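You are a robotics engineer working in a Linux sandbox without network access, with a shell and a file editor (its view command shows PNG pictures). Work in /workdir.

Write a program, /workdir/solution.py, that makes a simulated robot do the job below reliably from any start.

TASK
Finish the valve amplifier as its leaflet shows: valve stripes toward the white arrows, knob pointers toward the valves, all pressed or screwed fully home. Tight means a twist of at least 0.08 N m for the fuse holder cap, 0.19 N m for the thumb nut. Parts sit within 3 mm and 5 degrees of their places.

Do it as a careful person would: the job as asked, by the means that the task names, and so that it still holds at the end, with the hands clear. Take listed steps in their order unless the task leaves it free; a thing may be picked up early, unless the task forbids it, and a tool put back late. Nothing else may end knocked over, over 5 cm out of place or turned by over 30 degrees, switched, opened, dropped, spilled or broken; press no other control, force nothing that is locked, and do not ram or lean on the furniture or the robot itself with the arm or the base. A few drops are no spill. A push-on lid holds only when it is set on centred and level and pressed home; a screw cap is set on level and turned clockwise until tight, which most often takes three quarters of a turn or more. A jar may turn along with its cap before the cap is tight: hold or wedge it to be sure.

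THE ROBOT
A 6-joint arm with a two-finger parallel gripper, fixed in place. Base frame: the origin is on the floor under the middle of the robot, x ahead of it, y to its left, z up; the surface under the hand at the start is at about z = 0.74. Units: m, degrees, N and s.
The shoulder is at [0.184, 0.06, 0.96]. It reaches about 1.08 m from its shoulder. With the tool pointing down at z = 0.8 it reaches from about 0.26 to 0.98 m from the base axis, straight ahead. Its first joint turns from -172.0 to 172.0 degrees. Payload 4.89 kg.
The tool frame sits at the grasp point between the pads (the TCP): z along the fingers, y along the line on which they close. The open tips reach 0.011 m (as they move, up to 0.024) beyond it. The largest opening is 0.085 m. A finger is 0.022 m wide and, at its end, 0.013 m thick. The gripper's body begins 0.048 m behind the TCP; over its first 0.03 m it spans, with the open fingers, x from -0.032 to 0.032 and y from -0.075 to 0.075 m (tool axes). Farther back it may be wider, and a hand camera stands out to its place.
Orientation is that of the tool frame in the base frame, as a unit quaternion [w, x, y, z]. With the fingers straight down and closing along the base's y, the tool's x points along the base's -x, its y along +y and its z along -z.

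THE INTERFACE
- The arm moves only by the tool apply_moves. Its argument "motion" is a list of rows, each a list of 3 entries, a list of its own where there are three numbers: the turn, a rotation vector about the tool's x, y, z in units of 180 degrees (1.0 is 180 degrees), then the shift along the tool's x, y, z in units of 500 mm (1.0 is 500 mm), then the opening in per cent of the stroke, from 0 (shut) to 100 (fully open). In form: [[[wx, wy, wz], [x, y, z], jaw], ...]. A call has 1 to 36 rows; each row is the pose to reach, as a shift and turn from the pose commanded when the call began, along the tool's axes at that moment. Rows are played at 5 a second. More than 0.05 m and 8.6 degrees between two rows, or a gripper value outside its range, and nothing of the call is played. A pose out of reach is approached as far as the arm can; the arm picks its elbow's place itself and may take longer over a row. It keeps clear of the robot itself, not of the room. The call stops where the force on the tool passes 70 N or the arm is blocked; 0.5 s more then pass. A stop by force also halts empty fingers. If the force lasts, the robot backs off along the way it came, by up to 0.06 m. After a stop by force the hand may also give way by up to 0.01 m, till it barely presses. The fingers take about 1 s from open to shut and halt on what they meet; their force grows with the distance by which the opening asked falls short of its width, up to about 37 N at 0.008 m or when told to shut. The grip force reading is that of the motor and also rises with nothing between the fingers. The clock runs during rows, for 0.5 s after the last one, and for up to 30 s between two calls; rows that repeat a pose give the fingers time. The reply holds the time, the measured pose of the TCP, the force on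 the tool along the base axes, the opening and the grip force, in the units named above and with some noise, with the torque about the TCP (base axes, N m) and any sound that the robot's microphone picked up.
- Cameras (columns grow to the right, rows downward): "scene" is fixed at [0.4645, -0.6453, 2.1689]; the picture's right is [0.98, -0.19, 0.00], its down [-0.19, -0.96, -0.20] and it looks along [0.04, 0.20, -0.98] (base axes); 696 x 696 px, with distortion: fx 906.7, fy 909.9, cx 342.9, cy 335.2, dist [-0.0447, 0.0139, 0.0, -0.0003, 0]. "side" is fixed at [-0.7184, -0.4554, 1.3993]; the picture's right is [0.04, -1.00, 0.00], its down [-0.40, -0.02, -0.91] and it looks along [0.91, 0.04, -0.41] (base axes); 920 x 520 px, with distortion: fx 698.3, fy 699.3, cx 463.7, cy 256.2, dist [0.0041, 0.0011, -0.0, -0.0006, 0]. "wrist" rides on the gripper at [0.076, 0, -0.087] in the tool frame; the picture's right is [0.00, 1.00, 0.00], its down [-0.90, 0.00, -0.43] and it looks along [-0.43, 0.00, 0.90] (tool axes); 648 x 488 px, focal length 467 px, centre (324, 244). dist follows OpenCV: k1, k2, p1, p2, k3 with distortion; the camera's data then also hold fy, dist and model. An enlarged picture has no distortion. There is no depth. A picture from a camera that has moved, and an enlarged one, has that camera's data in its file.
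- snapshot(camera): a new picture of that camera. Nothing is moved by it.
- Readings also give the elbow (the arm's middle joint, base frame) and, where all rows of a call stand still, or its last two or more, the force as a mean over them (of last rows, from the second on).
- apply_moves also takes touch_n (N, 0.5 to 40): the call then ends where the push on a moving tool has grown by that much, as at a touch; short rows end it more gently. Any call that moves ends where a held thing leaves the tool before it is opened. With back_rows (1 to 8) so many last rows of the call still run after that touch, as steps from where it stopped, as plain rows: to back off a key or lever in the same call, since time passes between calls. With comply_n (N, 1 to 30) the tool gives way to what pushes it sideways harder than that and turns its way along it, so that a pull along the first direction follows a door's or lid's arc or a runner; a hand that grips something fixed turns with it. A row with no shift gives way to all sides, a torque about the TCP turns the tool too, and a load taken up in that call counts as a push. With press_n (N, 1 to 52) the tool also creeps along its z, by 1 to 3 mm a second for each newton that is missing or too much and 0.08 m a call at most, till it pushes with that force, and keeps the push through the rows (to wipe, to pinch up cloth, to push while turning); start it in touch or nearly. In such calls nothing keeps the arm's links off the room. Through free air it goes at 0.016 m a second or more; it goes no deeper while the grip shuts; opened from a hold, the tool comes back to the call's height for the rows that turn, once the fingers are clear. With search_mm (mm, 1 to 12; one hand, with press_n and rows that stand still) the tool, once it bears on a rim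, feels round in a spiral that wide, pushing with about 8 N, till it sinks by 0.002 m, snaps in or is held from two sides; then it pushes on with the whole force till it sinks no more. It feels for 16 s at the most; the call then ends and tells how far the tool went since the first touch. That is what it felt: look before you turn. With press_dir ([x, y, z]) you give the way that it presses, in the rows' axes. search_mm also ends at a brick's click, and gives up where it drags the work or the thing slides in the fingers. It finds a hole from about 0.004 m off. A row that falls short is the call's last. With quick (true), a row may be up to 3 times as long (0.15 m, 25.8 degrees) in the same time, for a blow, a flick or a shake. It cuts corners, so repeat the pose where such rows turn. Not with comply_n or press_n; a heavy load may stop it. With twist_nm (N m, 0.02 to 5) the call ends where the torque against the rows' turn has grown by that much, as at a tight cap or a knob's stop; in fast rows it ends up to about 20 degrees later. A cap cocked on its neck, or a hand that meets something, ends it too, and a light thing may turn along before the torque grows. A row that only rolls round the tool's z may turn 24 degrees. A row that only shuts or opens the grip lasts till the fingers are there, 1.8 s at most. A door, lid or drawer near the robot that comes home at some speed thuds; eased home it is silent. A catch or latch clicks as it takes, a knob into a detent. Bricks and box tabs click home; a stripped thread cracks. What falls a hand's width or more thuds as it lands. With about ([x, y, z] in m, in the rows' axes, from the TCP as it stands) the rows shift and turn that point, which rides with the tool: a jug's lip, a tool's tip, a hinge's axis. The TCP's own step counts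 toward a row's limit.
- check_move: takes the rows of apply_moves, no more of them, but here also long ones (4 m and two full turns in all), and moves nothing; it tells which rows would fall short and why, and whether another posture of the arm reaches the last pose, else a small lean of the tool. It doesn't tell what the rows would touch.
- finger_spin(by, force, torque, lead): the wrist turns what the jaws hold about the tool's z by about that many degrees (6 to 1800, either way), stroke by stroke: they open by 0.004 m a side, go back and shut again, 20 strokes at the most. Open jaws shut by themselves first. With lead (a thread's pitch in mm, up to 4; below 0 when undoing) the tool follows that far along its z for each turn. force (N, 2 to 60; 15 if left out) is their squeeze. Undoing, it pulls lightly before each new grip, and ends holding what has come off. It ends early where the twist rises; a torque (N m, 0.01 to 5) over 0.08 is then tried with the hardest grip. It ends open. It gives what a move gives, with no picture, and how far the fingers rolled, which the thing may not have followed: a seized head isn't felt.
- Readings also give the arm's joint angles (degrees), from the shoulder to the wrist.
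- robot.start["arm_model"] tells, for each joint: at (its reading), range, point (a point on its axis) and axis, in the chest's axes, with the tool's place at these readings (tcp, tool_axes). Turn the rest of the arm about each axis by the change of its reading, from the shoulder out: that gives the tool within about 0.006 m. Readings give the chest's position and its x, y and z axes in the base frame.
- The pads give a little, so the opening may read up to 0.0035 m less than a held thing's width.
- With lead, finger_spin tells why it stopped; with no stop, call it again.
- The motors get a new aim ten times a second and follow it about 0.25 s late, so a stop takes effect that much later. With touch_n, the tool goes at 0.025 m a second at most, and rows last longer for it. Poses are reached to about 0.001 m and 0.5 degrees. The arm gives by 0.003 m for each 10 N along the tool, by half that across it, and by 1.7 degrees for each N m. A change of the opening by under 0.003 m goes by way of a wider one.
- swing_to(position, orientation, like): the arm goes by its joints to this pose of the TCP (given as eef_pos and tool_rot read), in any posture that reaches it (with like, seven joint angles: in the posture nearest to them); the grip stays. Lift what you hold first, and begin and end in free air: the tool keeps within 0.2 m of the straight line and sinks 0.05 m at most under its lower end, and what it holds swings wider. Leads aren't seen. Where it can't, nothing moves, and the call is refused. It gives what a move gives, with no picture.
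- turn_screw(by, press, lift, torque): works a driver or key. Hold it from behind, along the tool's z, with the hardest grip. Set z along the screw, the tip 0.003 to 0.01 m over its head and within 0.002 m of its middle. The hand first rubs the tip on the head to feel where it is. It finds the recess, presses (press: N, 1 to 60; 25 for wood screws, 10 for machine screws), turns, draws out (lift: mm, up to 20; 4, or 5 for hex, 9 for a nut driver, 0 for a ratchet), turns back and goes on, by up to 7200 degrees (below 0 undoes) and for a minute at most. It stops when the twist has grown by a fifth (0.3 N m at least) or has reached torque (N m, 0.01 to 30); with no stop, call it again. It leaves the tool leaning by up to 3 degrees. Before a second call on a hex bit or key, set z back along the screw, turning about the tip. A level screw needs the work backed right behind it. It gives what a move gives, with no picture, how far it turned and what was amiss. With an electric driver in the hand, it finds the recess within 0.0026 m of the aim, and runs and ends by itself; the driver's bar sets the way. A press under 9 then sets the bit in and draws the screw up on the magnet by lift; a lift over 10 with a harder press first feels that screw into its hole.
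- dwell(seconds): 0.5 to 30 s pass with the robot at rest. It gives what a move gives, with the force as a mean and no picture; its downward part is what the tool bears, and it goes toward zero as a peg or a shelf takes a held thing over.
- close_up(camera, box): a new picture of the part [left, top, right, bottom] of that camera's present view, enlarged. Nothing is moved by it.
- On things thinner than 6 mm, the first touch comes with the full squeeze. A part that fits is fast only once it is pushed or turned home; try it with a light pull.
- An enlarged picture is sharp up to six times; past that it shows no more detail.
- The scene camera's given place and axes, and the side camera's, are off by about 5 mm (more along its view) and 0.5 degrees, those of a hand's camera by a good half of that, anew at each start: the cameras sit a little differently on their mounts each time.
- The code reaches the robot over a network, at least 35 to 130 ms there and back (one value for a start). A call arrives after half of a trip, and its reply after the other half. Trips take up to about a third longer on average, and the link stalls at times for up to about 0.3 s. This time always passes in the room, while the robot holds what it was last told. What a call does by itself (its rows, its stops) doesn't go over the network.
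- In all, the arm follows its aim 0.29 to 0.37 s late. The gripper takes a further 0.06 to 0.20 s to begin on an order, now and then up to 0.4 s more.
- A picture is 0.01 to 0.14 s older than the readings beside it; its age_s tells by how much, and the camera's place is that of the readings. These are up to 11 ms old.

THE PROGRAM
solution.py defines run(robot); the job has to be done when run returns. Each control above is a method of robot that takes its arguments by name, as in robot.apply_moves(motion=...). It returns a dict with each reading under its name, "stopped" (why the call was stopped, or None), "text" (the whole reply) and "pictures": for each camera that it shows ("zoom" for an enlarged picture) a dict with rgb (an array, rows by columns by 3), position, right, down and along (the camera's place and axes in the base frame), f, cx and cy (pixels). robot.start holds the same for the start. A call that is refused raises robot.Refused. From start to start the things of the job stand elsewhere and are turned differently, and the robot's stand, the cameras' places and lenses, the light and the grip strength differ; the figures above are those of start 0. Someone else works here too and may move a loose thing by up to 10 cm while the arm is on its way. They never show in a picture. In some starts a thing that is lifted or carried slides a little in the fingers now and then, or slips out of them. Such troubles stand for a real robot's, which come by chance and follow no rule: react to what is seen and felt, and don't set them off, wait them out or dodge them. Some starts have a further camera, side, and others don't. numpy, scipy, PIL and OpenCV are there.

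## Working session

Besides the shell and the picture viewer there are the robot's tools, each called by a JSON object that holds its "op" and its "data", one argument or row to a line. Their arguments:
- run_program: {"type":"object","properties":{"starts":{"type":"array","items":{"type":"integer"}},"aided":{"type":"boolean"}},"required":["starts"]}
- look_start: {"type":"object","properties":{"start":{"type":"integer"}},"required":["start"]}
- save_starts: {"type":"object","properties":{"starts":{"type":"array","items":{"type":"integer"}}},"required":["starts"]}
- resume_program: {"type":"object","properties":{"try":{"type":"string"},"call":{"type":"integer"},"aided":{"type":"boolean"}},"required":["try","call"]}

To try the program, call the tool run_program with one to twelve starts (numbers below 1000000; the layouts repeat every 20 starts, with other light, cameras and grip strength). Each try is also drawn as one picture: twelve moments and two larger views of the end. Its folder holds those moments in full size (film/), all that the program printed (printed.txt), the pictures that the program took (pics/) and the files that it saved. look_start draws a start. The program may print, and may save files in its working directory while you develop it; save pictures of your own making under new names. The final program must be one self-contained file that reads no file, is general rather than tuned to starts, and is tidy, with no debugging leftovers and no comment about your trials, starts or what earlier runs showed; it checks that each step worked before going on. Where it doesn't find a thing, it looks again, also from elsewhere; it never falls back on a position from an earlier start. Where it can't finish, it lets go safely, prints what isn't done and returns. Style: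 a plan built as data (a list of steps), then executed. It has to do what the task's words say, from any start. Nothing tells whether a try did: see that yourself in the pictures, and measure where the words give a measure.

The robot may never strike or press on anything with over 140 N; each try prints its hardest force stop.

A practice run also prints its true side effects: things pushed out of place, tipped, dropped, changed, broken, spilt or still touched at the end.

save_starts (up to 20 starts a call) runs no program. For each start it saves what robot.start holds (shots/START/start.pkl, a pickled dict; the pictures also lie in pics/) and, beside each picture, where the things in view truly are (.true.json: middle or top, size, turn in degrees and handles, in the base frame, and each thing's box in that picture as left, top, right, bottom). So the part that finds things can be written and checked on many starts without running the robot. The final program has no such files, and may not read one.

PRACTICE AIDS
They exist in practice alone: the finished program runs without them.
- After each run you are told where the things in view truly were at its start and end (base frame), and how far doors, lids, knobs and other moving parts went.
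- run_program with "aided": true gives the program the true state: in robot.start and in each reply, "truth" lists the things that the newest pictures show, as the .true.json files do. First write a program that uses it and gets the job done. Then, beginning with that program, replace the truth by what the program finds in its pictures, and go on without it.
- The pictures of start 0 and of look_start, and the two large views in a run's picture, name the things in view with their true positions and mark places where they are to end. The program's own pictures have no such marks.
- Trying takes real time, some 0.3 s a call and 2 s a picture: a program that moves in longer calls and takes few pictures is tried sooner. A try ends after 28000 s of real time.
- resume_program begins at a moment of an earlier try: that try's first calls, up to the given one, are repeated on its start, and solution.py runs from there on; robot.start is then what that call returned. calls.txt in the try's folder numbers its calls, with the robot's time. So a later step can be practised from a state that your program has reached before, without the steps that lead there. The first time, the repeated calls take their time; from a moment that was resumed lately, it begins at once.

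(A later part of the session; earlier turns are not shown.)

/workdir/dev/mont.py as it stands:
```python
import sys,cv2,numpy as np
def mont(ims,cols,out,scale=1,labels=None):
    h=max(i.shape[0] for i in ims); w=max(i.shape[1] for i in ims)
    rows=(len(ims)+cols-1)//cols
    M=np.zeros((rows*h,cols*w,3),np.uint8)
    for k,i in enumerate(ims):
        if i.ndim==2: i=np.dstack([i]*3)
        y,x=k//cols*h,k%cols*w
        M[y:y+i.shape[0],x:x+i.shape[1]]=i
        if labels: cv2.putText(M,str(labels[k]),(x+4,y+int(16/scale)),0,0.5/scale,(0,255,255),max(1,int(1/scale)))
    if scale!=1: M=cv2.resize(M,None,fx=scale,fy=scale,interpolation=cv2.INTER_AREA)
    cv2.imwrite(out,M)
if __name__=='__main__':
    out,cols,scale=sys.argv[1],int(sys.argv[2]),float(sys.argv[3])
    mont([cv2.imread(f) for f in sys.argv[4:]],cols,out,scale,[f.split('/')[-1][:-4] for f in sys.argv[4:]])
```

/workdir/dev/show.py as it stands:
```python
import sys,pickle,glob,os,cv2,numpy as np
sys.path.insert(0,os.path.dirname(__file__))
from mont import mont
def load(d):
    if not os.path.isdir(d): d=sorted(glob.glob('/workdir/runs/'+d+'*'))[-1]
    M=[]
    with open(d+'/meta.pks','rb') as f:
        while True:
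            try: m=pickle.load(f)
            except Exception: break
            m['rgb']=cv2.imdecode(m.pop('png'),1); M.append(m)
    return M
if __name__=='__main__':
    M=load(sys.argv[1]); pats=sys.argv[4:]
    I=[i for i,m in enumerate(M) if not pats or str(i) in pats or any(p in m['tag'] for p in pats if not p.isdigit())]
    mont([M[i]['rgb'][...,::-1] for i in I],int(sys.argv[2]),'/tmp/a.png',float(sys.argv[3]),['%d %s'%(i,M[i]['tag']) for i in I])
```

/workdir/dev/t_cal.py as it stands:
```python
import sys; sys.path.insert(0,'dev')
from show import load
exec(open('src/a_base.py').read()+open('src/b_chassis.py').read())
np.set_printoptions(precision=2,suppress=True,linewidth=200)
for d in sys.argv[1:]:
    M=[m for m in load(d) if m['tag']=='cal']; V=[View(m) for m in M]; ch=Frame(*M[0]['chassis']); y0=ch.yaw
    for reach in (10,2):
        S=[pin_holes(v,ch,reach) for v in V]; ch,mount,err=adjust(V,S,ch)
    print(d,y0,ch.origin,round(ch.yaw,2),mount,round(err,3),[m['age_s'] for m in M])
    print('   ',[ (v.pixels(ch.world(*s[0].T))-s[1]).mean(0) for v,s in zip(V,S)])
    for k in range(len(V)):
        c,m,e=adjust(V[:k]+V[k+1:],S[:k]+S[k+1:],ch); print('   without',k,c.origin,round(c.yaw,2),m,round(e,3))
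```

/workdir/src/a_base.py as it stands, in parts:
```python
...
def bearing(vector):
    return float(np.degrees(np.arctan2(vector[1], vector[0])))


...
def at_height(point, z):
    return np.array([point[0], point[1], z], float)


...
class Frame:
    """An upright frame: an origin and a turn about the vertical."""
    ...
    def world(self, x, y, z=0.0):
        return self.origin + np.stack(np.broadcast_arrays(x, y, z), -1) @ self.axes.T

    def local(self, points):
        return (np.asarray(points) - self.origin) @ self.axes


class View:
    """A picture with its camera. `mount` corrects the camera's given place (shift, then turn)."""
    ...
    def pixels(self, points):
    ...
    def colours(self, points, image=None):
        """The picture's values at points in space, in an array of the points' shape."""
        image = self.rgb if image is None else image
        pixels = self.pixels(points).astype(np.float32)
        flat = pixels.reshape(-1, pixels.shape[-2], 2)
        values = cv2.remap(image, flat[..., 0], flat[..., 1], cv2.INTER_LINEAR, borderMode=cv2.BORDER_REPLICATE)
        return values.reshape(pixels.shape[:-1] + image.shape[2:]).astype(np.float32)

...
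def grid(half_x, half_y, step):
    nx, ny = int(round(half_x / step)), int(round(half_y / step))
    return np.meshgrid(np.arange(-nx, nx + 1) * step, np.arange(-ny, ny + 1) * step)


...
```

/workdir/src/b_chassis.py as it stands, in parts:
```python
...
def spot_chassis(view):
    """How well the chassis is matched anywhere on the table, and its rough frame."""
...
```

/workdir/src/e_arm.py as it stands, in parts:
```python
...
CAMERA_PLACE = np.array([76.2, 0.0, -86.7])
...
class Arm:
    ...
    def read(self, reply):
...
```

{"op": "run_program", "data": {
  "starts": [2,5,7,9,12,13,16,18],
  "aided": true
}}

```text
start 2: the program ran to its end; ended at 64 s after 43 calls; force stops 0; side effects: none; picture: runs/012_start2/film.png
truly, at the start (base frame, m): amplifier chassis middle [0.474, -0.365, 0.841], turned -151.0 degrees; fuse middle [0.659, -0.169, 0.76], turned -134.0 degrees; valve guard middle [0.804, -0.163, 0.747], turned -37.0 degrees; short preamp valve middle [0.696, -0.205, 0.785], turned -119.0 degrees; valve shield can middle [0.398, -0.66, 0.782], turned -134.0 degrees; short preamp valve middle [0.777, -0.283, 0.785], turned -154.0 degrees; valve shield can middle [0.339, -0.711, 0.782], turned -118.0 degrees; tall power valve middle [0.737, -0.244, 0.796], turned -159.0 degrees; tall power valve middle [0.858, -0.36, 0.796], turned -124.0 degrees; bulbous rectifier valve middle [0.817, -0.321, 0.802], turned -104.0 degrees; pointer knob middle [0.219, -0.449, 0.749], turned -126.0 degrees; pointer knob middle [0.176, -0.477, 0.749], turned 171.0 degrees; pointer knob middle [0.266, -0.5, 0.749], turned -149.0 degrees; pointer knob middle [0.169, -0.542, 0.749], turned -108.0 degrees; lamp jewel middle [0.241, -0.536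, 0.75], turned -116.0 degrees; fuse holder cap middle [0.28, -0.583, 0.755], turned -122.0 degrees
truly, at the end (base frame, m): amplifier chassis middle [0.474, -0.365, 0.841], turned -151.0 degrees; fuse middle [0.659, -0.169, 0.76], turned -134.0 degrees; valve guard middle [0.804, -0.163, 0.747], turned -37.0 degrees; short preamp valve middle [0.696, -0.205, 0.785], turned -119.0 degrees; valve shield can middle [0.398, -0.66, 0.782], turned -134.0 degrees; short preamp valve middle [0.777, -0.283, 0.785], turned -154.0 degrees; valve shield can middle [0.339, -0.711, 0.782], turned -118.0 degrees; tall power valve middle [0.737, -0.244, 0.796], turned -159.0 degrees; tall power valve middle [0.858, -0.36, 0.796], turned -124.0 degrees; bulbous rectifier valve middle [0.817, -0.321, 0.802], turned -104.0 degrees; pointer knob middle [0.219, -0.449, 0.749], turned -126.0 degrees; pointer knob middle [0.176, -0.477, 0.749], turned 171.0 degrees; pointer knob middle [0.266, -0.5, 0.749], turned -149.0 degrees; pointer knob middle [0.169, -0.542, 0.749], turned -108.0 degrees; lamp jewel middle [0.241, -0.536, 0.75], turned -116.0 degrees; fuse holder cap middle [0.28, -0.583, 0.755], turned -122.0 degrees
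[40, 40, 40, 40, 40, 40, 40, 40] [ 470.3 -359.7  739.9] -150.49 [-3.4 -0.9  4.4 -0.4  0.  -0.1] 0.16 [ 0.7 -0.9 -0.1]

start 5: the program ran to its end; ended at 65 s after 43 calls; force stops 0; side effects: none; picture: runs/012_start5/film.png
truly, at the start (base frame, m): amplifier chassis middle [0.487, -0.402, 0.841], turned -127.0 degrees; fuse middle [0.59, -0.12, 0.76], turned -132.0 degrees; valve guard middle [0.792, -0.144, 0.747], turned -49.0 degrees; short preamp valve middle [0.628, -0.154, 0.785], turned -117.0 degrees; valve shield can middle [0.505, -0.616, 0.782], turned -122.0 degrees; short preamp valve middle [0.712, -0.229, 0.785], turned -152.0 degrees; valve shield can middle [0.403, -0.738, 0.782], turned -143.0 degrees; tall power valve middle [0.67, -0.191, 0.796], turned -157.0 degrees; tall power valve middle [0.796, -0.303, 0.796], turned -122.0 degrees; bulbous rectifier valve middle [0.754, -0.266, 0.802], turned -102.0 degrees; pointer knob middle [0.211, -0.471, 0.749], turned -100.0 degrees; pointer knob middle [0.151, -0.526, 0.749], turned -177.0 degrees; pointer knob middle [0.266, -0.498, 0.749], turned -127.0 degrees; pointer knob middle [0.181, -0.58, 0.749], turned -89.0 degrees; lamp jewel middle [0.394, -0.625, 0.75], turned -144.0 degrees; fuse holder cap middle [0.265, -0.602, 0.755], turned -146.0 degrees
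truly, at the end (base frame, m): amplifier chassis middle [0.487, -0.402, 0.841], turned -127.0 degrees; fuse middle [0.59, -0.12, 0.76], turned -132.0 degrees; valve guard middle [0.792, -0.144, 0.747], turned -49.0 degrees; short preamp valve middle [0.628, -0.154, 0.785], turned -117.0 degrees; valve shield can middle [0.505, -0.616, 0.782], turned -122.0 degrees; short preamp valve middle [0.712, -0.229, 0.785], turned -152.0 degrees; valve shield can middle [0.403, -0.738, 0.782], turned -143.0 degrees; tall power valve middle [0.67, -0.191, 0.796], turned -157.0 degrees; tall power valve middle [0.796, -0.303, 0.796], turned -122.0 degrees; bulbous rectifier valve middle [0.754, -0.266, 0.802], turned -102.0 degrees; pointer knob middle [0.211, -0.471, 0.749], turned -100.0 degrees; pointer knob middle [0.151, -0.526, 0.749], turned -177.0 degrees; pointer knob middle [0.266, -0.498, 0.749], turned -127.0 degrees; pointer knob middle [0.181, -0.58, 0.749], turned -89.0 degrees; lamp jewel middle [0.394, -0.625, 0.75], turned -144.0 degrees; fuse holder cap middle [0.265, -0.602, 0.755], turned -146.0 degrees
[40, 40, 40, 40, 40, 40, 40, 40] [ 483.4 -398.9  739.5] -126.84 [ 2.9 -1.9 -1.   0.1  0.2 -0. ] 0.15 [-0.8  0.1  0.1]

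start 7: the program ran to its end; ended at 65 s after 43 calls; force stops 0; side effects: none; picture: runs/012_start7/film.png
truly, at the start (base frame, m): amplifier chassis middle [0.5, -0.395, 0.841], turned -147.0 degrees; fuse middle [0.582, -0.114, 0.76], turned -137.0 degrees; valve guard middle [0.798, -0.153, 0.747], turned -53.0 degrees; short preamp valve middle [0.618, -0.152, 0.785], turned -122.0 degrees; valve shield can middle [0.312, -0.645, 0.782], turned -138.0 degrees; short preamp valve middle [0.695, -0.233, 0.785], turned -157.0 degrees; valve shield can middle [0.378, -0.68, 0.782], turned -128.0 degrees; tall power valve middle [0.657, -0.193, 0.796], turned -162.0 degrees; tall power valve middle [0.772, -0.315, 0.796], turned -127.0 degrees; bulbous rectifier valve middle [0.734, -0.274, 0.802], turned -107.0 degrees; pointer knob middle [0.22, -0.462, 0.749], turned -93.0 degrees; pointer knob middle [0.179, -0.54, 0.749], turned -161.0 degrees; pointer knob middle [0.282, -0.523, 0.749], turned -147.0 degrees; pointer knob middle [0.245, -0.579, 0.749], turned -106.0 degrees; lamp jewel middle [0.335, -0.564, 0.75], turned -140.0 degrees; fuse holder cap middle [0.271, -0.616, 0.755], turned -140.0 degrees
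truly, at the end (base frame, m): amplifier chassis middle [0.5, -0.395, 0.841], turned -147.0 degrees; fuse middle [0.582, -0.114, 0.76], turned -137.0 degrees; valve guard middle [0.798, -0.153, 0.747], turned -53.0 degrees; short preamp valve middle [0.618, -0.152, 0.785], turned -122.0 degrees; valve shield can middle [0.312, -0.645, 0.782], turned -138.0 degrees; short preamp valve middle [0.695, -0.233, 0.785], turned -157.0 degrees; valve shield can middle [0.378, -0.68, 0.782], turned -128.0 degrees; tall power valve middle [0.657, -0.193, 0.796], turned -162.0 degrees; tall power valve middle [0.772, -0.315, 0.796], turned -127.0 degrees; bulbous rectifier valve middle [0.734, -0.274, 0.802], turned -107.0 degrees; pointer knob middle [0.22, -0.462, 0.749], turned -93.0 degrees; pointer knob middle [0.179, -0.54, 0.749], turned -161.0 degrees; pointer knob middle [0.282, -0.523, 0.749], turned -147.0 degrees; pointer knob middle [0.245, -0.579, 0.749], turned -106.0 degrees; lamp jewel middle [0.335, -0.564, 0.75], turned -140.0 degrees; fuse holder cap middle [0.271, -0.616, 0.755], turned -140.0 degrees
[40, 40, 40, 40, 40, 40, 40, 40] [ 498.4 -391.6  740.6] -146.67 [ 0.6 -1.  -1.2  0.3 -0.1 -0.1] 0.11 [-1.   0.2 -0.4]

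start 9: the program ran to its end; ended at 64 s after 43 calls; force stops 0; side effects: none; picture: runs/012_start9/film.png
truly, at the start (base frame, m): amplifier chassis middle [0.483, -0.394, 0.841], turned -134.0 degrees; fuse middle [0.54, -0.119, 0.76], turned -130.0 degrees; valve guard middle [0.839, -0.219, 0.747], turned -56.0 degrees; short preamp valve middle [0.58, -0.153, 0.785], turned -115.0 degrees; valve shield can middle [0.396, -0.644, 0.782], turned -130.0 degrees; short preamp valve middle [0.666, -0.224, 0.785], turned -150.0 degrees; valve shield can middle [0.369, -0.756, 0.782], turned -148.0 degrees; tall power valve middle [0.623, -0.189, 0.796], turned -155.0 degrees; tall power valve middle [0.752, -0.296, 0.796], turned -120.0 degrees; bulbous rectifier valve middle [0.709, -0.26, 0.802], turned -100.0 degrees; pointer knob middle [0.225, -0.489, 0.749], turned -114.0 degrees; pointer knob middle [0.247, -0.439, 0.749], turned 167.0 degrees; pointer knob middle [0.285, -0.407, 0.749], turned -105.0 degrees; pointer knob middle [0.264, -0.635, 0.749], turned -86.0 degrees; lamp jewel middle [0.317, -0.525, 0.75], turned -129.0 degrees; fuse holder cap middle [0.31, -0.608, 0.755], turned -108.0 degrees
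truly, at the end (base frame, m): amplifier chassis middle [0.483, -0.394, 0.841], turned -134.0 degrees; fuse middle [0.54, -0.119, 0.76], turned -130.0 degrees; valve guard middle [0.839, -0.219, 0.747], turned -56.0 degrees; short preamp valve middle [0.58, -0.153, 0.785], turned -115.0 degrees; valve shield can middle [0.396, -0.644, 0.782], turned -130.0 degrees; short preamp valve middle [0.666, -0.224, 0.785], turned -150.0 degrees; valve shield can middle [0.369, -0.756, 0.782], turned -148.0 degrees; tall power valve middle [0.623, -0.189, 0.796], turned -155.0 degrees; tall power valve middle [0.752, -0.296, 0.796], turned -120.0 degrees; bulbous rectifier valve middle [0.709, -0.26, 0.802], turned -100.0 degrees; pointer knob middle [0.225, -0.489, 0.749], turned -114.0 degrees; pointer knob middle [0.247, -0.439, 0.749], turned 167.0 degrees; pointer knob middle [0.285, -0.407, 0.749], turned -105.0 degrees; pointer knob middle [0.264, -0.635, 0.749], turned -86.0 degrees; lamp jewel middle [0.317, -0.525, 0.75], turned -129.0 degrees; fuse holder cap middle [0.31, -0.608, 0.755], turned -108.0 degrees
[40, 40, 40, 40, 40, 40, 40, 40] [ 480.4 -391.   740.3] -133.72 [-1.5 -1.7 -0.3 -0.1  0.2  0.2] 0.14 [-1.1 -0.2 -0.3]

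start 12: the program ran to its end; ended at 66 s after 43 calls; force stops 0; side effects: none; picture: runs/012_start12/film.png
truly, at the start (base frame, m): amplifier chassis middle [0.522, -0.406, 0.841], turned -150.0 degrees; fuse middle [0.567, -0.101, 0.76], turned -129.0 degrees; valve guard middle [0.83, -0.18, 0.747], turned -42.0 degrees; short preamp valve middle [0.608, -0.134, 0.785], turned -114.0 degrees; valve shield can middle [0.411, -0.662, 0.782], turned -127.0 degrees; short preamp valve middle [0.694, -0.205, 0.785], turned -149.0 degrees; valve shield can middle [0.218, -0.661, 0.782], turned -128.0 degrees; tall power valve middle [0.651, -0.17, 0.796], turned -154.0 degrees; tall power valve middle [0.781, -0.276, 0.796], turned -119.0 degrees; bulbous rectifier valve middle [0.738, -0.24, 0.802], turned -99.0 degrees; pointer knob middle [0.194, -0.463, 0.749], turned -134.0 degrees; pointer knob middle [0.174, -0.52, 0.749], turned -146.0 degrees; pointer knob middle [0.276, -0.384, 0.749], turned -130.0 degrees; pointer knob middle [0.262, -0.509, 0.749], turned -85.0 degrees; lamp jewel middle [0.288, -0.587, 0.75], turned -109.0 degrees; fuse holder cap middle [0.2, -0.604, 0.755], turned -121.0 degrees
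truly, at the end (base frame, m): amplifier chassis middle [0.522, -0.406, 0.841], turned -150.0 degrees; fuse middle [0.567, -0.101, 0.76], turned -129.0 degrees; valve guard middle [0.83, -0.18, 0.747], turned -42.0 degrees; short preamp valve middle [0.608, -0.134, 0.785], turned -114.0 degrees; valve shield can middle [0.411, -0.662, 0.782], turned -127.0 degrees; short preamp valve middle [0.694, -0.205, 0.785], turned -149.0 degrees; valve shield can middle [0.218, -0.661, 0.782], turned -128.0 degrees; tall power valve middle [0.651, -0.17, 0.796], turned -154.0 degrees; tall power valve middle [0.781, -0.276, 0.796], turned -119.0 degrees; bulbous rectifier valve middle [0.738, -0.24, 0.802], turned -99.0 degrees; pointer knob middle [0.194, -0.463, 0.749], turned -134.0 degrees; pointer knob middle [0.174, -0.52, 0.749], turned -146.0 degrees; pointer knob middle [0.276, -0.384, 0.749], turned -130.0 degrees; pointer knob middle [0.262, -0.509, 0.749], turned -85.0 degrees; lamp jewel middle [0.288, -0.587, 0.75], turned -109.0 degrees; fuse holder cap middle [0.2, -0.604, 0.755], turned -121.0 degrees
[40, 40, 40, 40, 40, 40, 40, 40] [ 520.3 -401.4  739.9] -150.23 [-3.6 -0.6  2.9 -0.1 -0.2  0.1] 0.17 [-0.7  0.   0. ]

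start 13: the program ran to its end; ended at 68 s after 43 calls; force stops 0; side effects: none; picture: runs/012_start13/film.png
truly, at the start (base frame, m): amplifier chassis middle [0.483, -0.37, 0.841], turned -158.0 degrees; fuse middle [0.577, -0.102, 0.76], turned -135.0 degrees; valve guard middle [0.767, -0.145, 0.747], turned -47.0 degrees; short preamp valve middle [0.614, -0.139, 0.785], turned -120.0 degrees; valve shield can middle [0.447, -0.696, 0.782], turned -141.0 degrees; short preamp valve middle [0.694, -0.217, 0.785], turned -155.0 degrees; valve shield can middle [0.405, -0.656, 0.782], turned -132.0 degrees; tall power valve middle [0.654, -0.178, 0.796], turned -160.0 degrees; tall power valve middle [0.774, -0.296, 0.796], turned -125.0 degrees; bulbous rectifier valve middle [0.734, -0.257, 0.802], turned -105.0 degrees; pointer knob middle [0.209, -0.464, 0.749], turned -133.0 degrees; pointer knob middle [0.141, -0.537, 0.749], turned -140.0 degrees; pointer knob middle [0.285, -0.518, 0.749], turned -119.0 degrees; pointer knob middle [0.201, -0.557, 0.749], turned -75.0 degrees; lamp jewel middle [0.329, -0.575, 0.75], turned -164.0 degrees; fuse holder cap middle [0.297, -0.687, 0.755], turned -135.0 degrees
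truly, at the end (base frame, m): amplifier chassis middle [0.483, -0.37, 0.841], turned -158.0 degrees; fuse middle [0.577, -0.102, 0.76], turned -135.0 degrees; valve guard middle [0.767, -0.145, 0.747], turned -47.0 degrees; short preamp valve middle [0.614, -0.139, 0.785], turned -120.0 degrees; valve shield can middle [0.447, -0.696, 0.782], turned -141.0 degrees; short preamp valve middle [0.694, -0.217, 0.785], turned -155.0 degrees; valve shield can middle [0.405, -0.656, 0.782], turned -132.0 degrees; tall power valve middle [0.654, -0.178, 0.796], turned -160.0 degrees; tall power valve middle [0.774, -0.296, 0.796], turned -125.0 degrees; bulbous rectifier valve middle [0.734, -0.257, 0.802], turned -105.0 degrees; pointer knob middle [0.209, -0.464, 0.749], turned -133.0 degrees; pointer knob middle [0.141, -0.537, 0.749], turned -140.0 degrees; pointer knob middle [0.285, -0.518, 0.749], turned -119.0 degrees; pointer knob middle [0.201, -0.557, 0.749], turned -75.0 degrees; lamp jewel middle [0.329, -0.575, 0.75], turned -164.0 degrees; fuse holder cap middle [0.297, -0.687, 0.755], turned -135.0 degrees
[40, 40, 40, 40, 40, 40, 40, 40] [ 481.7 -364.7  740.3] -158.16 [-1.9  3.4 -3.1 -0.3 -0.1  0.1] 0.19 [ 0.4 -0.6  0.4]

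start 16: the program ran to its end; ended at 67 s after 43 calls; force stops 0; side effects: none; picture: runs/012_start16/film.png
truly, at the start (base frame, m): amplifier chassis middle [0.491, -0.382, 0.841], turned -133.0 degrees; fuse middle [0.59, -0.123, 0.76], turned -132.0 degrees; valve guard middle [0.821, -0.184, 0.747], turned -52.0 degrees; short preamp valve middle [0.629, -0.158, 0.785], turned -117.0 degrees; valve shield can middle [0.351, -0.604, 0.782], turned -143.0 degrees; short preamp valve middle [0.712, -0.233, 0.785], turned -152.0 degrees; valve shield can middle [0.447, -0.74, 0.782], turned -150.0 degrees; tall power valve middle [0.67, -0.195, 0.796], turned -157.0 degrees; tall power valve middle [0.795, -0.308, 0.796], turned -122.0 degrees; bulbous rectifier valve middle [0.753, -0.27, 0.802], turned -102.0 degrees; pointer knob middle [0.265, -0.402, 0.749], turned -90.0 degrees; pointer knob middle [0.152, -0.557, 0.749], turned 178.0 degrees; pointer knob middle [0.243, -0.469, 0.749], turned -108.0 degrees; pointer knob middle [0.263, -0.549, 0.749], turned -134.0 degrees; lamp jewel middle [0.348, -0.539, 0.75], turned -129.0 degrees; fuse holder cap middle [0.259, -0.614, 0.755], turned -143.0 degrees
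truly, at the end (base frame, m): amplifier chassis middle [0.491, -0.382, 0.841], turned -133.0 degrees; fuse middle [0.59, -0.123, 0.76], turned -132.0 degrees; valve guard middle [0.821, -0.184, 0.747], turned -52.0 degrees; short preamp valve middle [0.629, -0.158, 0.785], turned -117.0 degrees; valve shield can middle [0.351, -0.604, 0.782], turned -143.0 degrees; short preamp valve middle [0.712, -0.233, 0.785], turned -152.0 degrees; valve shield can middle [0.447, -0.74, 0.782], turned -150.0 degrees; tall power valve middle [0.67, -0.195, 0.796], turned -157.0 degrees; tall power valve middle [0.795, -0.308, 0.796], turned -122.0 degrees; bulbous rectifier valve middle [0.753, -0.27, 0.802], turned -102.0 degrees; pointer knob middle [0.265, -0.402, 0.749], turned -90.0 degrees; pointer knob middle [0.152, -0.557, 0.749], turned 178.0 degrees; pointer knob middle [0.243, -0.469, 0.749], turned -108.0 degrees; pointer knob middle [0.263, -0.549, 0.749], turned -134.0 degrees; lamp jewel middle [0.348, -0.539, 0.75], turned -129.0 degrees; fuse holder cap middle [0.259, -0.614, 0.755], turned -143.0 degrees
[40, 40, 40, 40, 40, 40, 40, 40] [ 488.  -377.6  740. ] -132.73 [ 1.8 -1.1  3.5  0.2  0.1 -0.1] 0.09 [-0.  -0.9  0.3]

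start 18: the program ran to its end; ended at 64 s after 43 calls; force stops 0; side effects: none; picture: runs/012_start18/film.png
truly, at the start (base frame, m): amplifier chassis middle [0.5, -0.369, 0.841], turned -125.0 degrees; fuse middle [0.643, -0.147, 0.76], turned -134.0 degrees; valve guard middle [0.788, -0.114, 0.747], turned -42.0 degrees; short preamp valve middle [0.681, -0.183, 0.785], turned -119.0 degrees; valve shield can middle [0.308, -0.646, 0.782], turned -132.0 degrees; short preamp valve middle [0.761, -0.261, 0.785], turned -154.0 degrees; valve shield can middle [0.338, -0.717, 0.782], turned -99.0 degrees; tall power valve middle [0.721, -0.222, 0.796], turned -159.0 degrees; tall power valve middle [0.841, -0.34, 0.796], turned -124.0 degrees; bulbous rectifier valve middle [0.801, -0.301, 0.802], turned -104.0 degrees; pointer knob middle [0.261, -0.466, 0.749], turned -131.0 degrees; pointer knob middle [0.189, -0.474, 0.749], turned -159.0 degrees; pointer knob middle [0.303, -0.492, 0.749], turned -109.0 degrees; pointer knob middle [0.261, -0.604, 0.749], turned -72.0 degrees; lamp jewel middle [0.298, -0.555, 0.75], turned -148.0 degrees; fuse holder cap middle [0.43, -0.628, 0.755], turned -170.0 degrees
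truly, at the end (base frame, m): amplifier chassis middle [0.5, -0.369, 0.841], turned -125.0 degrees; fuse middle [0.643, -0.147, 0.76], turned -134.0 degrees; valve guard middle [0.788, -0.114, 0.747], turned -42.0 degrees; short preamp valve middle [0.681, -0.183, 0.785], turned -119.0 degrees; valve shield can middle [0.308, -0.646, 0.782], turned -132.0 degrees; short preamp valve middle [0.761, -0.261, 0.785], turned -154.0 degrees; valve shield can middle [0.338, -0.717, 0.782], turned -99.0 degrees; tall power valve middle [0.721, -0.222, 0.796], turned -159.0 degrees; tall power valve middle [0.841, -0.34, 0.796], turned -124.0 degrees; bulbous rectifier valve middle [0.801, -0.301, 0.802], turned -104.0 degrees; pointer knob middle [0.261, -0.466, 0.749], turned -131.0 degrees; pointer knob middle [0.189, -0.474, 0.749], turned -159.0 degrees; pointer knob middle [0.303, -0.492, 0.749], turned -109.0 degrees; pointer knob middle [0.261, -0.604, 0.749], turned -72.0 degrees; lamp jewel middle [0.298, -0.555, 0.75], turned -148.0 degrees; fuse holder cap middle [0.43, -0.628, 0.755], turned -170.0 degrees
[40, 40, 40, 40, 40, 40, 40, 40] [ 495.8 -366.   740.1] -124.76 [-1.1  0.4  5.4  0.2  0.1 -0. ] 0.17 [-0.3 -0.8 -0.5]
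```

```bash
cd /workdir; grep -h -A1 "reach" runs/012*/log.txt | cut -c1-200; grep -h spare runs/012*/log.txt | sort -k2 -n | head -3; python3 dev/t_cal.py 012_start2 012_start5 012_start7 012_start9 012_start12 012_start13 012_start16 012_start18 | grep -v array | awk '/^012/{printf "\n%s :",$0} /without/{printf " %s",$0}' | sed 's/without [0-9] \[[^]]*\]//g; s/\[[^]]*\] [0-9.]*  / /g' | cut -c1-260
```

```text
   spare 50.6905767117388
   spare 73.44558153804223
   spare 81.80745486564194

012_start2 -151.0 [ 470.26 -359.72  739.94] -150.49 [-3.42 -0.87  4.39 -0.37  0.04 -0.11] 0.159 [0.032, 0.034, 0.016, 0.036, 0.02, 0.028, 0.022, 0.044] :     -150.48     -150.47     -150.47     -150.46     -150.47     -150.54     -150.51     -150.5 [-3.32 -0.4
012_start5 -127.0 [ 483.35 -398.89  739.5 ] -126.84 [ 2.95 -1.92 -1.01  0.06  0.22 -0.04] 0.145 [0.028, 0.045, 0.033, 0.032, 0.018, 0.031, 0.029, 0.018] :     -126.85     -126.82     -126.87     -126.84     -126.83     -126.85     -126.84     -126.8 [ 2.92 -2.
012_start7 -147.0 [ 498.4  -391.58  740.59] -146.67 [ 0.59 -0.96 -1.24  0.32 -0.11 -0.14] 0.114 [0.048, 0.038, 0.046, 0.029, 0.03, 0.024, 0.048, 0.049] :     -146.67     -146.69     -146.64     -146.65     -146.65     -146.69     -146.67     -146.66 [ 0.65 -0.
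012_start9 -134.0 [ 480.42 -391.    740.29] -133.72 [-1.47 -1.65 -0.26 -0.13  0.17  0.18] 0.137 [0.11, 0.12, 0.103, 0.114, 0.113, 0.122, 0.117, 0.104] :     -133.73     -133.71     -133.75     -133.75     -133.73     -133.68     -133.67     -133.68 [-1.61 -1.9
012_start12 -150.0 [ 520.3  -401.4   739.89] -150.23 [-3.58 -0.63  2.92 -0.11 -0.21  0.05] 0.166 [0.034, 0.032, 0.019, 0.041, 0.048, 0.046, 0.046, 0.047] :     -150.24     -150.24     -150.23     -150.21     -150.25     -150.22     -150.24     -150.24 [-3.7  -
012_start13 -158.0 [ 481.72 -364.68  740.29] -158.16 [-1.88  3.4  -3.09 -0.29 -0.06  0.11] 0.188 [0.086, 0.106, 0.094, 0.086, 0.111, 0.086, 0.105, 0.099] :     -158.14     -158.17     -158.13     -158.14     -158.18     -158.16     -158.17     -158.16 [-1.91  
012_start16 -133.0 [ 488.03 -377.58  739.96] -132.73 [ 1.79 -1.14  3.52  0.21  0.11 -0.14] 0.089 [0.023, 0.047, 0.017, 0.04, 0.025, 0.016, 0.034, 0.047] :     -132.72     -132.71     -132.73     -132.73     -132.73     -132.73     -132.76     -132.72 [ 1.86 -1
012_start18 -125.0 [ 495.83 -365.96  740.11] -124.76 [-1.12  0.44  5.43  0.19  0.07 -0.03] 0.169 [0.019, 0.047, 0.021, 0.047, 0.019, 0.022, 0.029, 0.035] :     -124.76     -124.75     -124.76     -124.7     -124.72     -124.86     -124.81     -124.76 [-1.12  0
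```

```bash
cd /workdir; cat > dev/t_bias.py <<'E'
import sys; sys.path.insert(0,'dev')
from show import load
exec(open('src/a_base.py').read()+open('src/b_chassis.py').read()+open('src/e_arm.py').read())
np.set_printoptions(precision=2,suppress=True,linewidth=200)
import re
for d in ['012_start13','012_start2']:
    M=[m for m in load(d) if m['tag']!='scene']
    b=np.array([float(x) for x in re.search(r'bias \[(.*)\]',open('runs/'+d+'/log.txt').read()).group(1).split()])
    for i,m in enumerate(M):
        eef=m['tool']+(b if i>=8 else 0); v=View(m)
        Rm=m['axes'].T@v.given_axes
        print(m['tag'][:5],eef.round(),round(bearing(m['axes'][:,1])-90),eef-(v.given_place-m['axes']@CAMERA_PLACE),Rotation.from_matrix(Rm@Rotation.from_euler('z',-90,degrees=True).as_matrix()).as_rotvec(degrees=True))
for s in (2,5,7,9,12,13,16,18):
    M=load('012_start%d'%s); m=M[-1]; ch=Frame(*m['chassis']); t=[t for t in m['truth'] if 'chassis' in t['name']][0]
    print(s,np.array(t['centre'])[:2]*1000-ch.world(0,5.5)[:2],re.search(r'bias \[(.*)\]',open('runs/012_start%d/log.txt'%s).read()).group(1))
E
python3 dev/t_bias.py
```

```text
cal [ 458. -308. 1018.] -68 [ 0.59 -0.5  -0.11] [ -0.19 -25.43   0.04]
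cal [ 541. -274. 1017.] -68 [ 0.89 -0.5  -0.21] [ -0.18 -25.43   0.05]
cal [ 414. -284. 1018.] 12 [ 0.35 -0.43  0.01] [  0.01 -25.63   0.05]
cal [ 454. -446. 1028.] 12 [ 0.43 -0.73  0.05] [  0.02 -25.65   0.07]
cal [ 505. -383. 1026.] -38 [ 0.31 -0.73 -0.13] [ -0.12 -25.53   0.02]
cal [ 347. -276. 1040.] -68 [ 0.66 -0.91  0.17] [ -0.1  -25.59   0.1 ]
cal [ 581. -399. 1019.] -158 [ 0.04 -0.34  0.1 ] [  0.05 -25.39   0.13]
cal [ 434. -286. 1027.] -158 [ 0.37 -0.82 -0.24] [ -0.09 -25.31   0.02]
loose [ 352. -460. 1134.] -158 [ 0.39 -1.06  0.24] [ -0.04 -25.32   0.11]
loose [ 153. -327. 1060.] -68 [ 0.58 -0.98 -0.03] [ -0.08 -25.51   0.16]
loose [ 224. -504. 1061.] -68 [ 0.5  -0.84  0.17] [ -0.1  -25.5    0.07]
over  [ 210. -464.  981.] -68 [ 0.6  -0.74  0.07] [ -0.09 -25.5    0.07]
over  [ 300. -687.  981.] -68 [ 0.5  -0.84  0.47] [ -0.1  -25.52   0.07]
over  [ 447. -695.  982.] -68 [ 0.6  -0.74  0.27] [ -0.12 -25.52   0.08]
left [ 715. -312. 1094.] 12 [ 0.31 -0.51  0.01] [  0.03 -25.61   0.03]
rack [ 577. -196.  985.] -4 [ 0.5  -0.65 -0.07] [ -0.02 -25.61   0.07]
rack [669. -99. 987.] -84 [ 0.27 -0.68 -0.11] [ -0.08 -25.48   0.08]
pre v [ 656. -179.  901.] -14 [ 0.36 -0.7   0.06] [ -0.01 -25.63   0.13]
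prez  [ 656. -179.  901.] -14 [ 0.36 -0.7   0.06] [ -0.01 -25.63   0.13]
pre v [ 736. -258.  899.] -74 [ 0.21 -0.67  0.35] [ -0.17 -25.56   0.15]
prez  [ 736. -258.  899.] -74 [ 0.21 -0.67  0.35] [ -0.17 -25.55   0.15]
guard [ 731. -179.  980.] 43 [ 0.47 -0.72  0.21] [  0.1  -25.65   0.11]
cal [ 442. -308. 1018.] -61 [ 0.36 -1.18  0.16] [  0.06 -25.48  -0.01]
cal [ 519. -263. 1019.] -61 [ 0.76 -0.98 -0.04] [  0.06 -25.5   -0.04]
cal [ 396. -288. 1018.] 19 [ 0.9  -1.07  0.2 ] [  0.05 -25.41  -0.  ]
cal [ 456. -445. 1024.] 19 [ 0.94 -0.85  0.03] [  0.12 -25.42  -0.  ]
cal [ 497. -376. 1027.] -31 [ 0.59 -1.25  0.33] [  0.16 -25.59   0.04]
cal [ 328. -288. 1042.] -61 [ 0.67 -0.78 -0.06] [  0.06 -25.58  -0.04]
cal [ 576. -382. 1016.] -151 [ 0.57 -0.6   0.1 ] [ -0.01 -25.54   0.02]
cal [ 416. -289. 1026.] -151 [ 0.66 -1.02  0.17] [ -0.11 -25.57   0.  ]
loose [ 354. -474. 1135.] -151 [ 0.5  -0.63  0.03] [  0.   -25.53   0.05]
loose [ 142. -366. 1061.] -61 [ 0.58 -0.65  0.22] [  0.14 -25.51  -0.02]
loose [ 235. -531. 1057.] -61 [ 0.48 -0.85  0.22] [  0.12 -25.53   0.01]
over  [ 220. -450.  980.] -61 [ 0.58 -1.05  0.12] [  0.13 -25.54  -0.03]
over  [ 281. -584.  979.] -61 [ 0.28 -0.95 -0.08] [  0.12 -25.53  -0.  ]
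over  [ 399. -661.  980.] -61 [ 0.88 -1.25  0.32] [  0.12 -25.53  -0.  ]
left [ 696. -277. 1092.] 19 [ 0.95 -0.26  0.41] [ -0.04 -25.51  -0.04]
rack [ 658. -262.  988.] -4 [ 0.61 -1.13  0.12] [  0.13 -25.38   0.06]
rack [ 751. -165.  986.] -84 [ 0.68 -0.74  0.07] [  0.02 -25.62  -0.01]
pre v [ 737. -246.  899.] -14 [ 0.92 -0.77  0.24] [  0.08 -25.43  -0.05]
prez  [ 737. -246.  899.] -14 [ 0.92 -0.77  0.24] [  0.08 -25.43  -0.05]
pre v [ 818. -319.  901.] -74 [ 0.42 -0.87 -0.04] [  0.05 -25.45   0.04]
prez  [ 818. -319.  901.] -74 [ 0.52 -0.77 -0.14] [  0.05 -25.46   0.04]
guard [ 775. -204.  980.] 53 [ 0.76 -0.75  0.13] [  0.07 -25.4    0.01]
2 [ 1.03 -0.49]  0.7 -0.9 -0.1
5 [-0.75  0.18] -0.8  0.1  0.1
7 [-1.42  1.18] -1.   0.2 -0.4
9 [-1.39  0.81] -1.1 -0.2 -0.3
12 [-1.03  0.17] -0.7  0.   0. 
13 [-0.76 -0.21]  0.4 -0.6  0.4
16 [-1.07 -0.69] -0.  -0.9  0.3
18 [-0.35  0.09] -0.3 -0.8 -0.5
```

```bash
cd /workdir; cat > /tmp/v.py <<'E'
import sys; sys.path.insert(0,'dev')
from show import load
from mont import mont
ims=[];L=[]
for s in (5,13,18,9):
    M=load('012_start%d'%s)
    for i,m in enumerate(M):
        if m['tag'] in('loose','loose2','loose3','left'): ims.append(m['rgb'][...,::-1]); L.append('%d %d %s'%(s,i,m['tag']))
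mont(ims,4,'/tmp/a.png',0.72,L)
E
python3 /tmp/v.py
```

```text
(no output)
```

View /tmp/a.png

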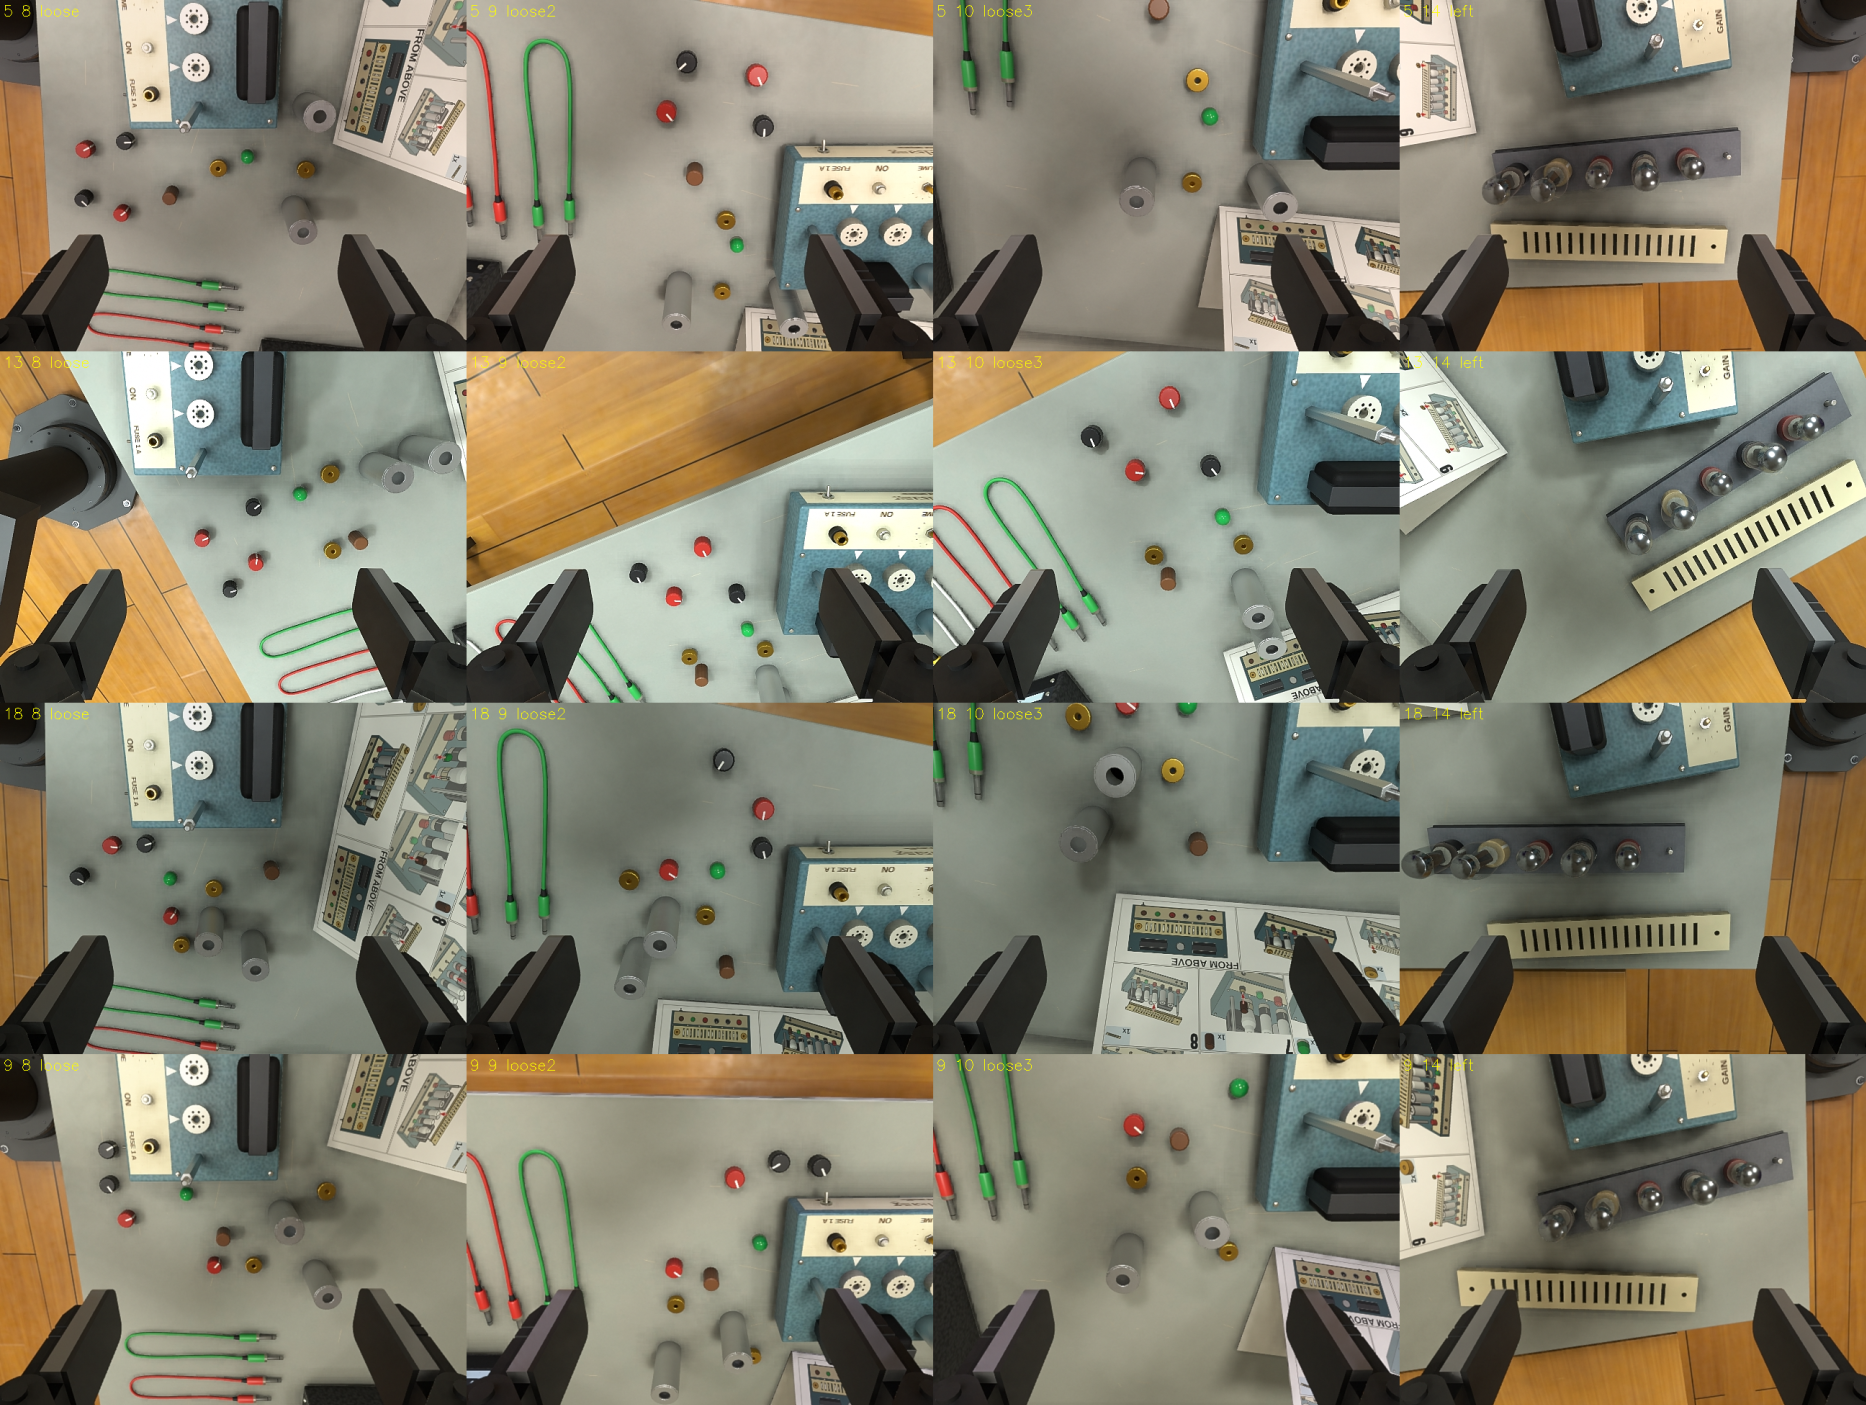

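```bash
cd /workdir; cat > dev/t_leaf.py <<'E'
import pickle,json,sys; sys.path.insert(0,'dev')
from mont import mont
exec(open('src/a_base.py').read()+open('src/b_chassis.py').read())
np.set_printoptions(precision=1,suppress=True,linewidth=200)
ims=[]
for i in range(20):
    s=pickle.load(open(f'shots/{i}/start.pkl','rb')); v=View(s['pictures']['scene']); sc,ch=spot_chassis(v) if 0 else (0,None)
    t=[t for t in json.load(open(f'shots/{i}/pics/000_scene.true.json'))['things'] if 'chassis' in t['name']][0]
    ch=Frame([t['centre'][0]*1000,t['centre'][1]*1000,740],t['yaw'])
    g=cv2.GaussianBlur(v.rgb.astype(np.float32).mean(2),(0,0),0.7)
    tab=np.median(v.colours(ch.world(*np.meshgrid(np.arange(200,400,10.),np.arange(-100,100,10.)))).mean(2))
    m=(g>tab*1.22).astype(np.uint8); m=cv2.morphologyEx(m,cv2.MORPH_CLOSE,np.ones((3,3)))
    cs,_=cv2.findContours(m,cv2.RETR_EXTERNAL,cv2.CHAIN_APPROX_NONE)
    q=v.pixels(ch.world(30,350,120))
    cs=[c for c in cs if cv2.pointPolygonTest(cv2.convexHull(c),tuple(q),False)>0]
    if not cs: continue
    h=cv2.convexHull(cs[0]); a=cv2.approxPolyDP(h,8,True)[:,0].astype(float)
    if len(a)!=4 or cv2.contourArea(h)>70000: continue
    def corners(p):
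        F=ch.world(p[0],p[1]); G=Frame(F,ch.yaw+p[2]); w,hh,l=p[3:6]; c,s_=np.cos(np.radians(l)),np.sin(np.radians(l))
        return v.pixels(G.world(np.array([-1,1,1,-1])*w/2,np.array([0,0,1,1])*hh*s_,np.array([0,0,1,1])*hh*c))
    p0=np.array([0,200,0,420,300,35.]); c=corners(p0); idx=[np.argmin(np.linalg.norm(a-k,axis=1)) for k in c]
    if len(set(idx))<4: continue
    r=least_squares(lambda p:(corners(p)-a[idx]).ravel(),p0); print(i,r.x,np.abs(r.fun).max().round(1),'abs yaw',round(ch.yaw+r.x[2]))
    if np.abs(r.fun).max()<2.5:
        p=r.x; G=Frame(ch.world(p[0],p[1]),ch.yaw+p[2]); x,y=grid(240,180,1); y=150-y; l=np.radians(p[5])
        ims.append(v.colours(G.world(x,y*np.sin(l),y*np.cos(l))).astype(np.uint8)[...,::-1])
mont(ims[:6],3,'/tmp/a.png',1)
E
python3 dev/t_leaf.py
```

```text
1 [115.6 265.3 -14.  422.9 299.7  29.4] 0.5 abs yaw -142
5 [  1.8 221.2  -6.6 421.3 293.8  29.5] 2.1 abs yaw -134
8 [ 10.5 306.   -6.5 408.1 296.6  28.5] 0.5 abs yaw -148
10 [ -6.6 298.7   6.5 412.4 292.3  21.8] 4.9 abs yaw -132
11 [ 32.6 191.4  -1.7 426.2 283.4  30.6] 2.9 abs yaw -142
12 [ -0.2 248.2   7.9 426.5 282.9  27.7] 5.6 abs yaw -142
16 [-74.6 256.   -8.8 417.  295.7  29.9] 0.9 abs yaw -142
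18 [148.3 187.8  -4.4 420.2 297.7  30.1] 0.4 abs yaw -129
```

View /tmp/a.png

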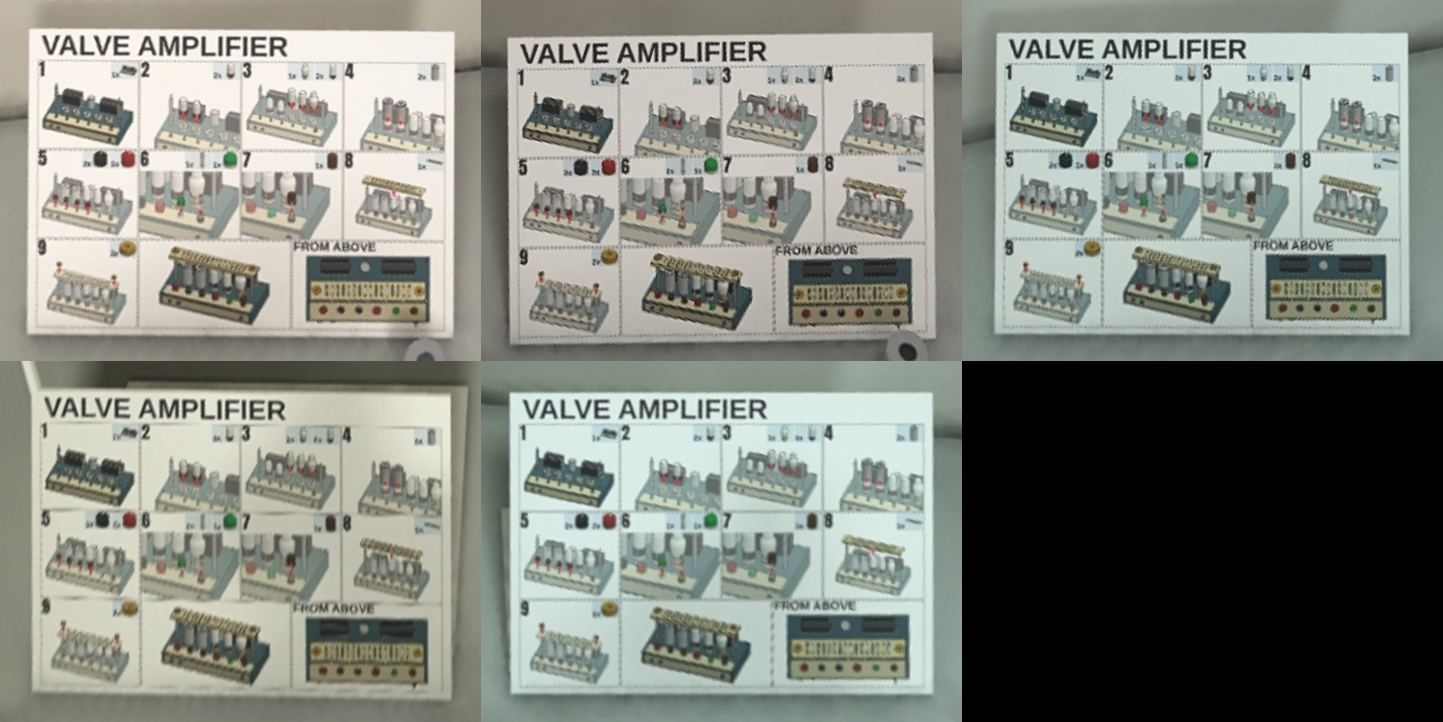

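```bash
cd /workdir; cat > dev/common.py <<'E'
import sys,glob,pickle,json,time; sys.path.insert(0,'/workdir/dev')
from show import load
from mont import mont
for _f in sorted(glob.glob('/workdir/src/[a-e]*.py')): exec(compile(open(_f).read(),_f,'exec'))
np.set_printoptions(precision=1,suppress=True,linewidth=200)
def data(d):
    M=load(d); last=M[-1]
    for m in M: m['view']=View(m,last['mount'] if m['tag']!='scene' else np.zeros(6))
    return M,Frame(*last['chassis']),last.get('truth')
SET=['012_start%d'%s for s in (2,5,7,9,12,13,16,18)]
E
cat > /tmp/v.py <<'E'
exec(open('dev/common.py').read())
ims=[]
for d in SET[:4]:
    M,ch,T=data(d)
    V=sorted([np.array(t['centre'])*1000 for t in T if t['name'].endswith('valve')],key=lambda p:ch.local(p)[1]); f=[np.array(t['centre'])*1000 for t in T if t['name']=='fuse'][0]
    F=Frame(at_height(np.mean(V,0),ch.origin[2]),bearing(V[-1]-V[0])); print(F.local(f),[F.local(v)[0].round(1) for v in V])
    for m in M:
        if m['tag'] in ('left',):
            x,y=grid(220,50,.25); im=m['view'].colours(F.world(x,y,20)).astype(np.uint8)[...,::-1].copy()
            for k in range(-200,201,20): cv2.line(im,(880+k*4,0),(880+k*4,12 if k%100 else 30),(0,255,255))
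            for k in range(-40,41,10): cv2.line(im,(0,200+k*4),(20,200+k*4),(0,255,255))
            ims.append(im)
mont(ims,1,'/tmp/a.png',0.8)
E
python3 /tmp/v.py
```

```text
[-163.8    0.5   20.1] [np.float64(-112.2), np.float64(-55.6), np.float64(0.3), np.float64(55.4), np.float64(112.0)]
[-163.3    0.3   20.5] [np.float64(-112.3), np.float64(-56.4), np.float64(0.3), np.float64(56.2), np.float64(112.2)]
[-164.5   -0.3   19.4] [np.float64(-112.2), np.float64(-55.6), np.float64(-0.4), np.float64(56.2), np.float64(112.1)]
[-164.3    0.5   19.7] [np.float64(-111.8), np.float64(-55.7), np.float64(-0.3), np.float64(55.8), np.float64(111.9)]
```

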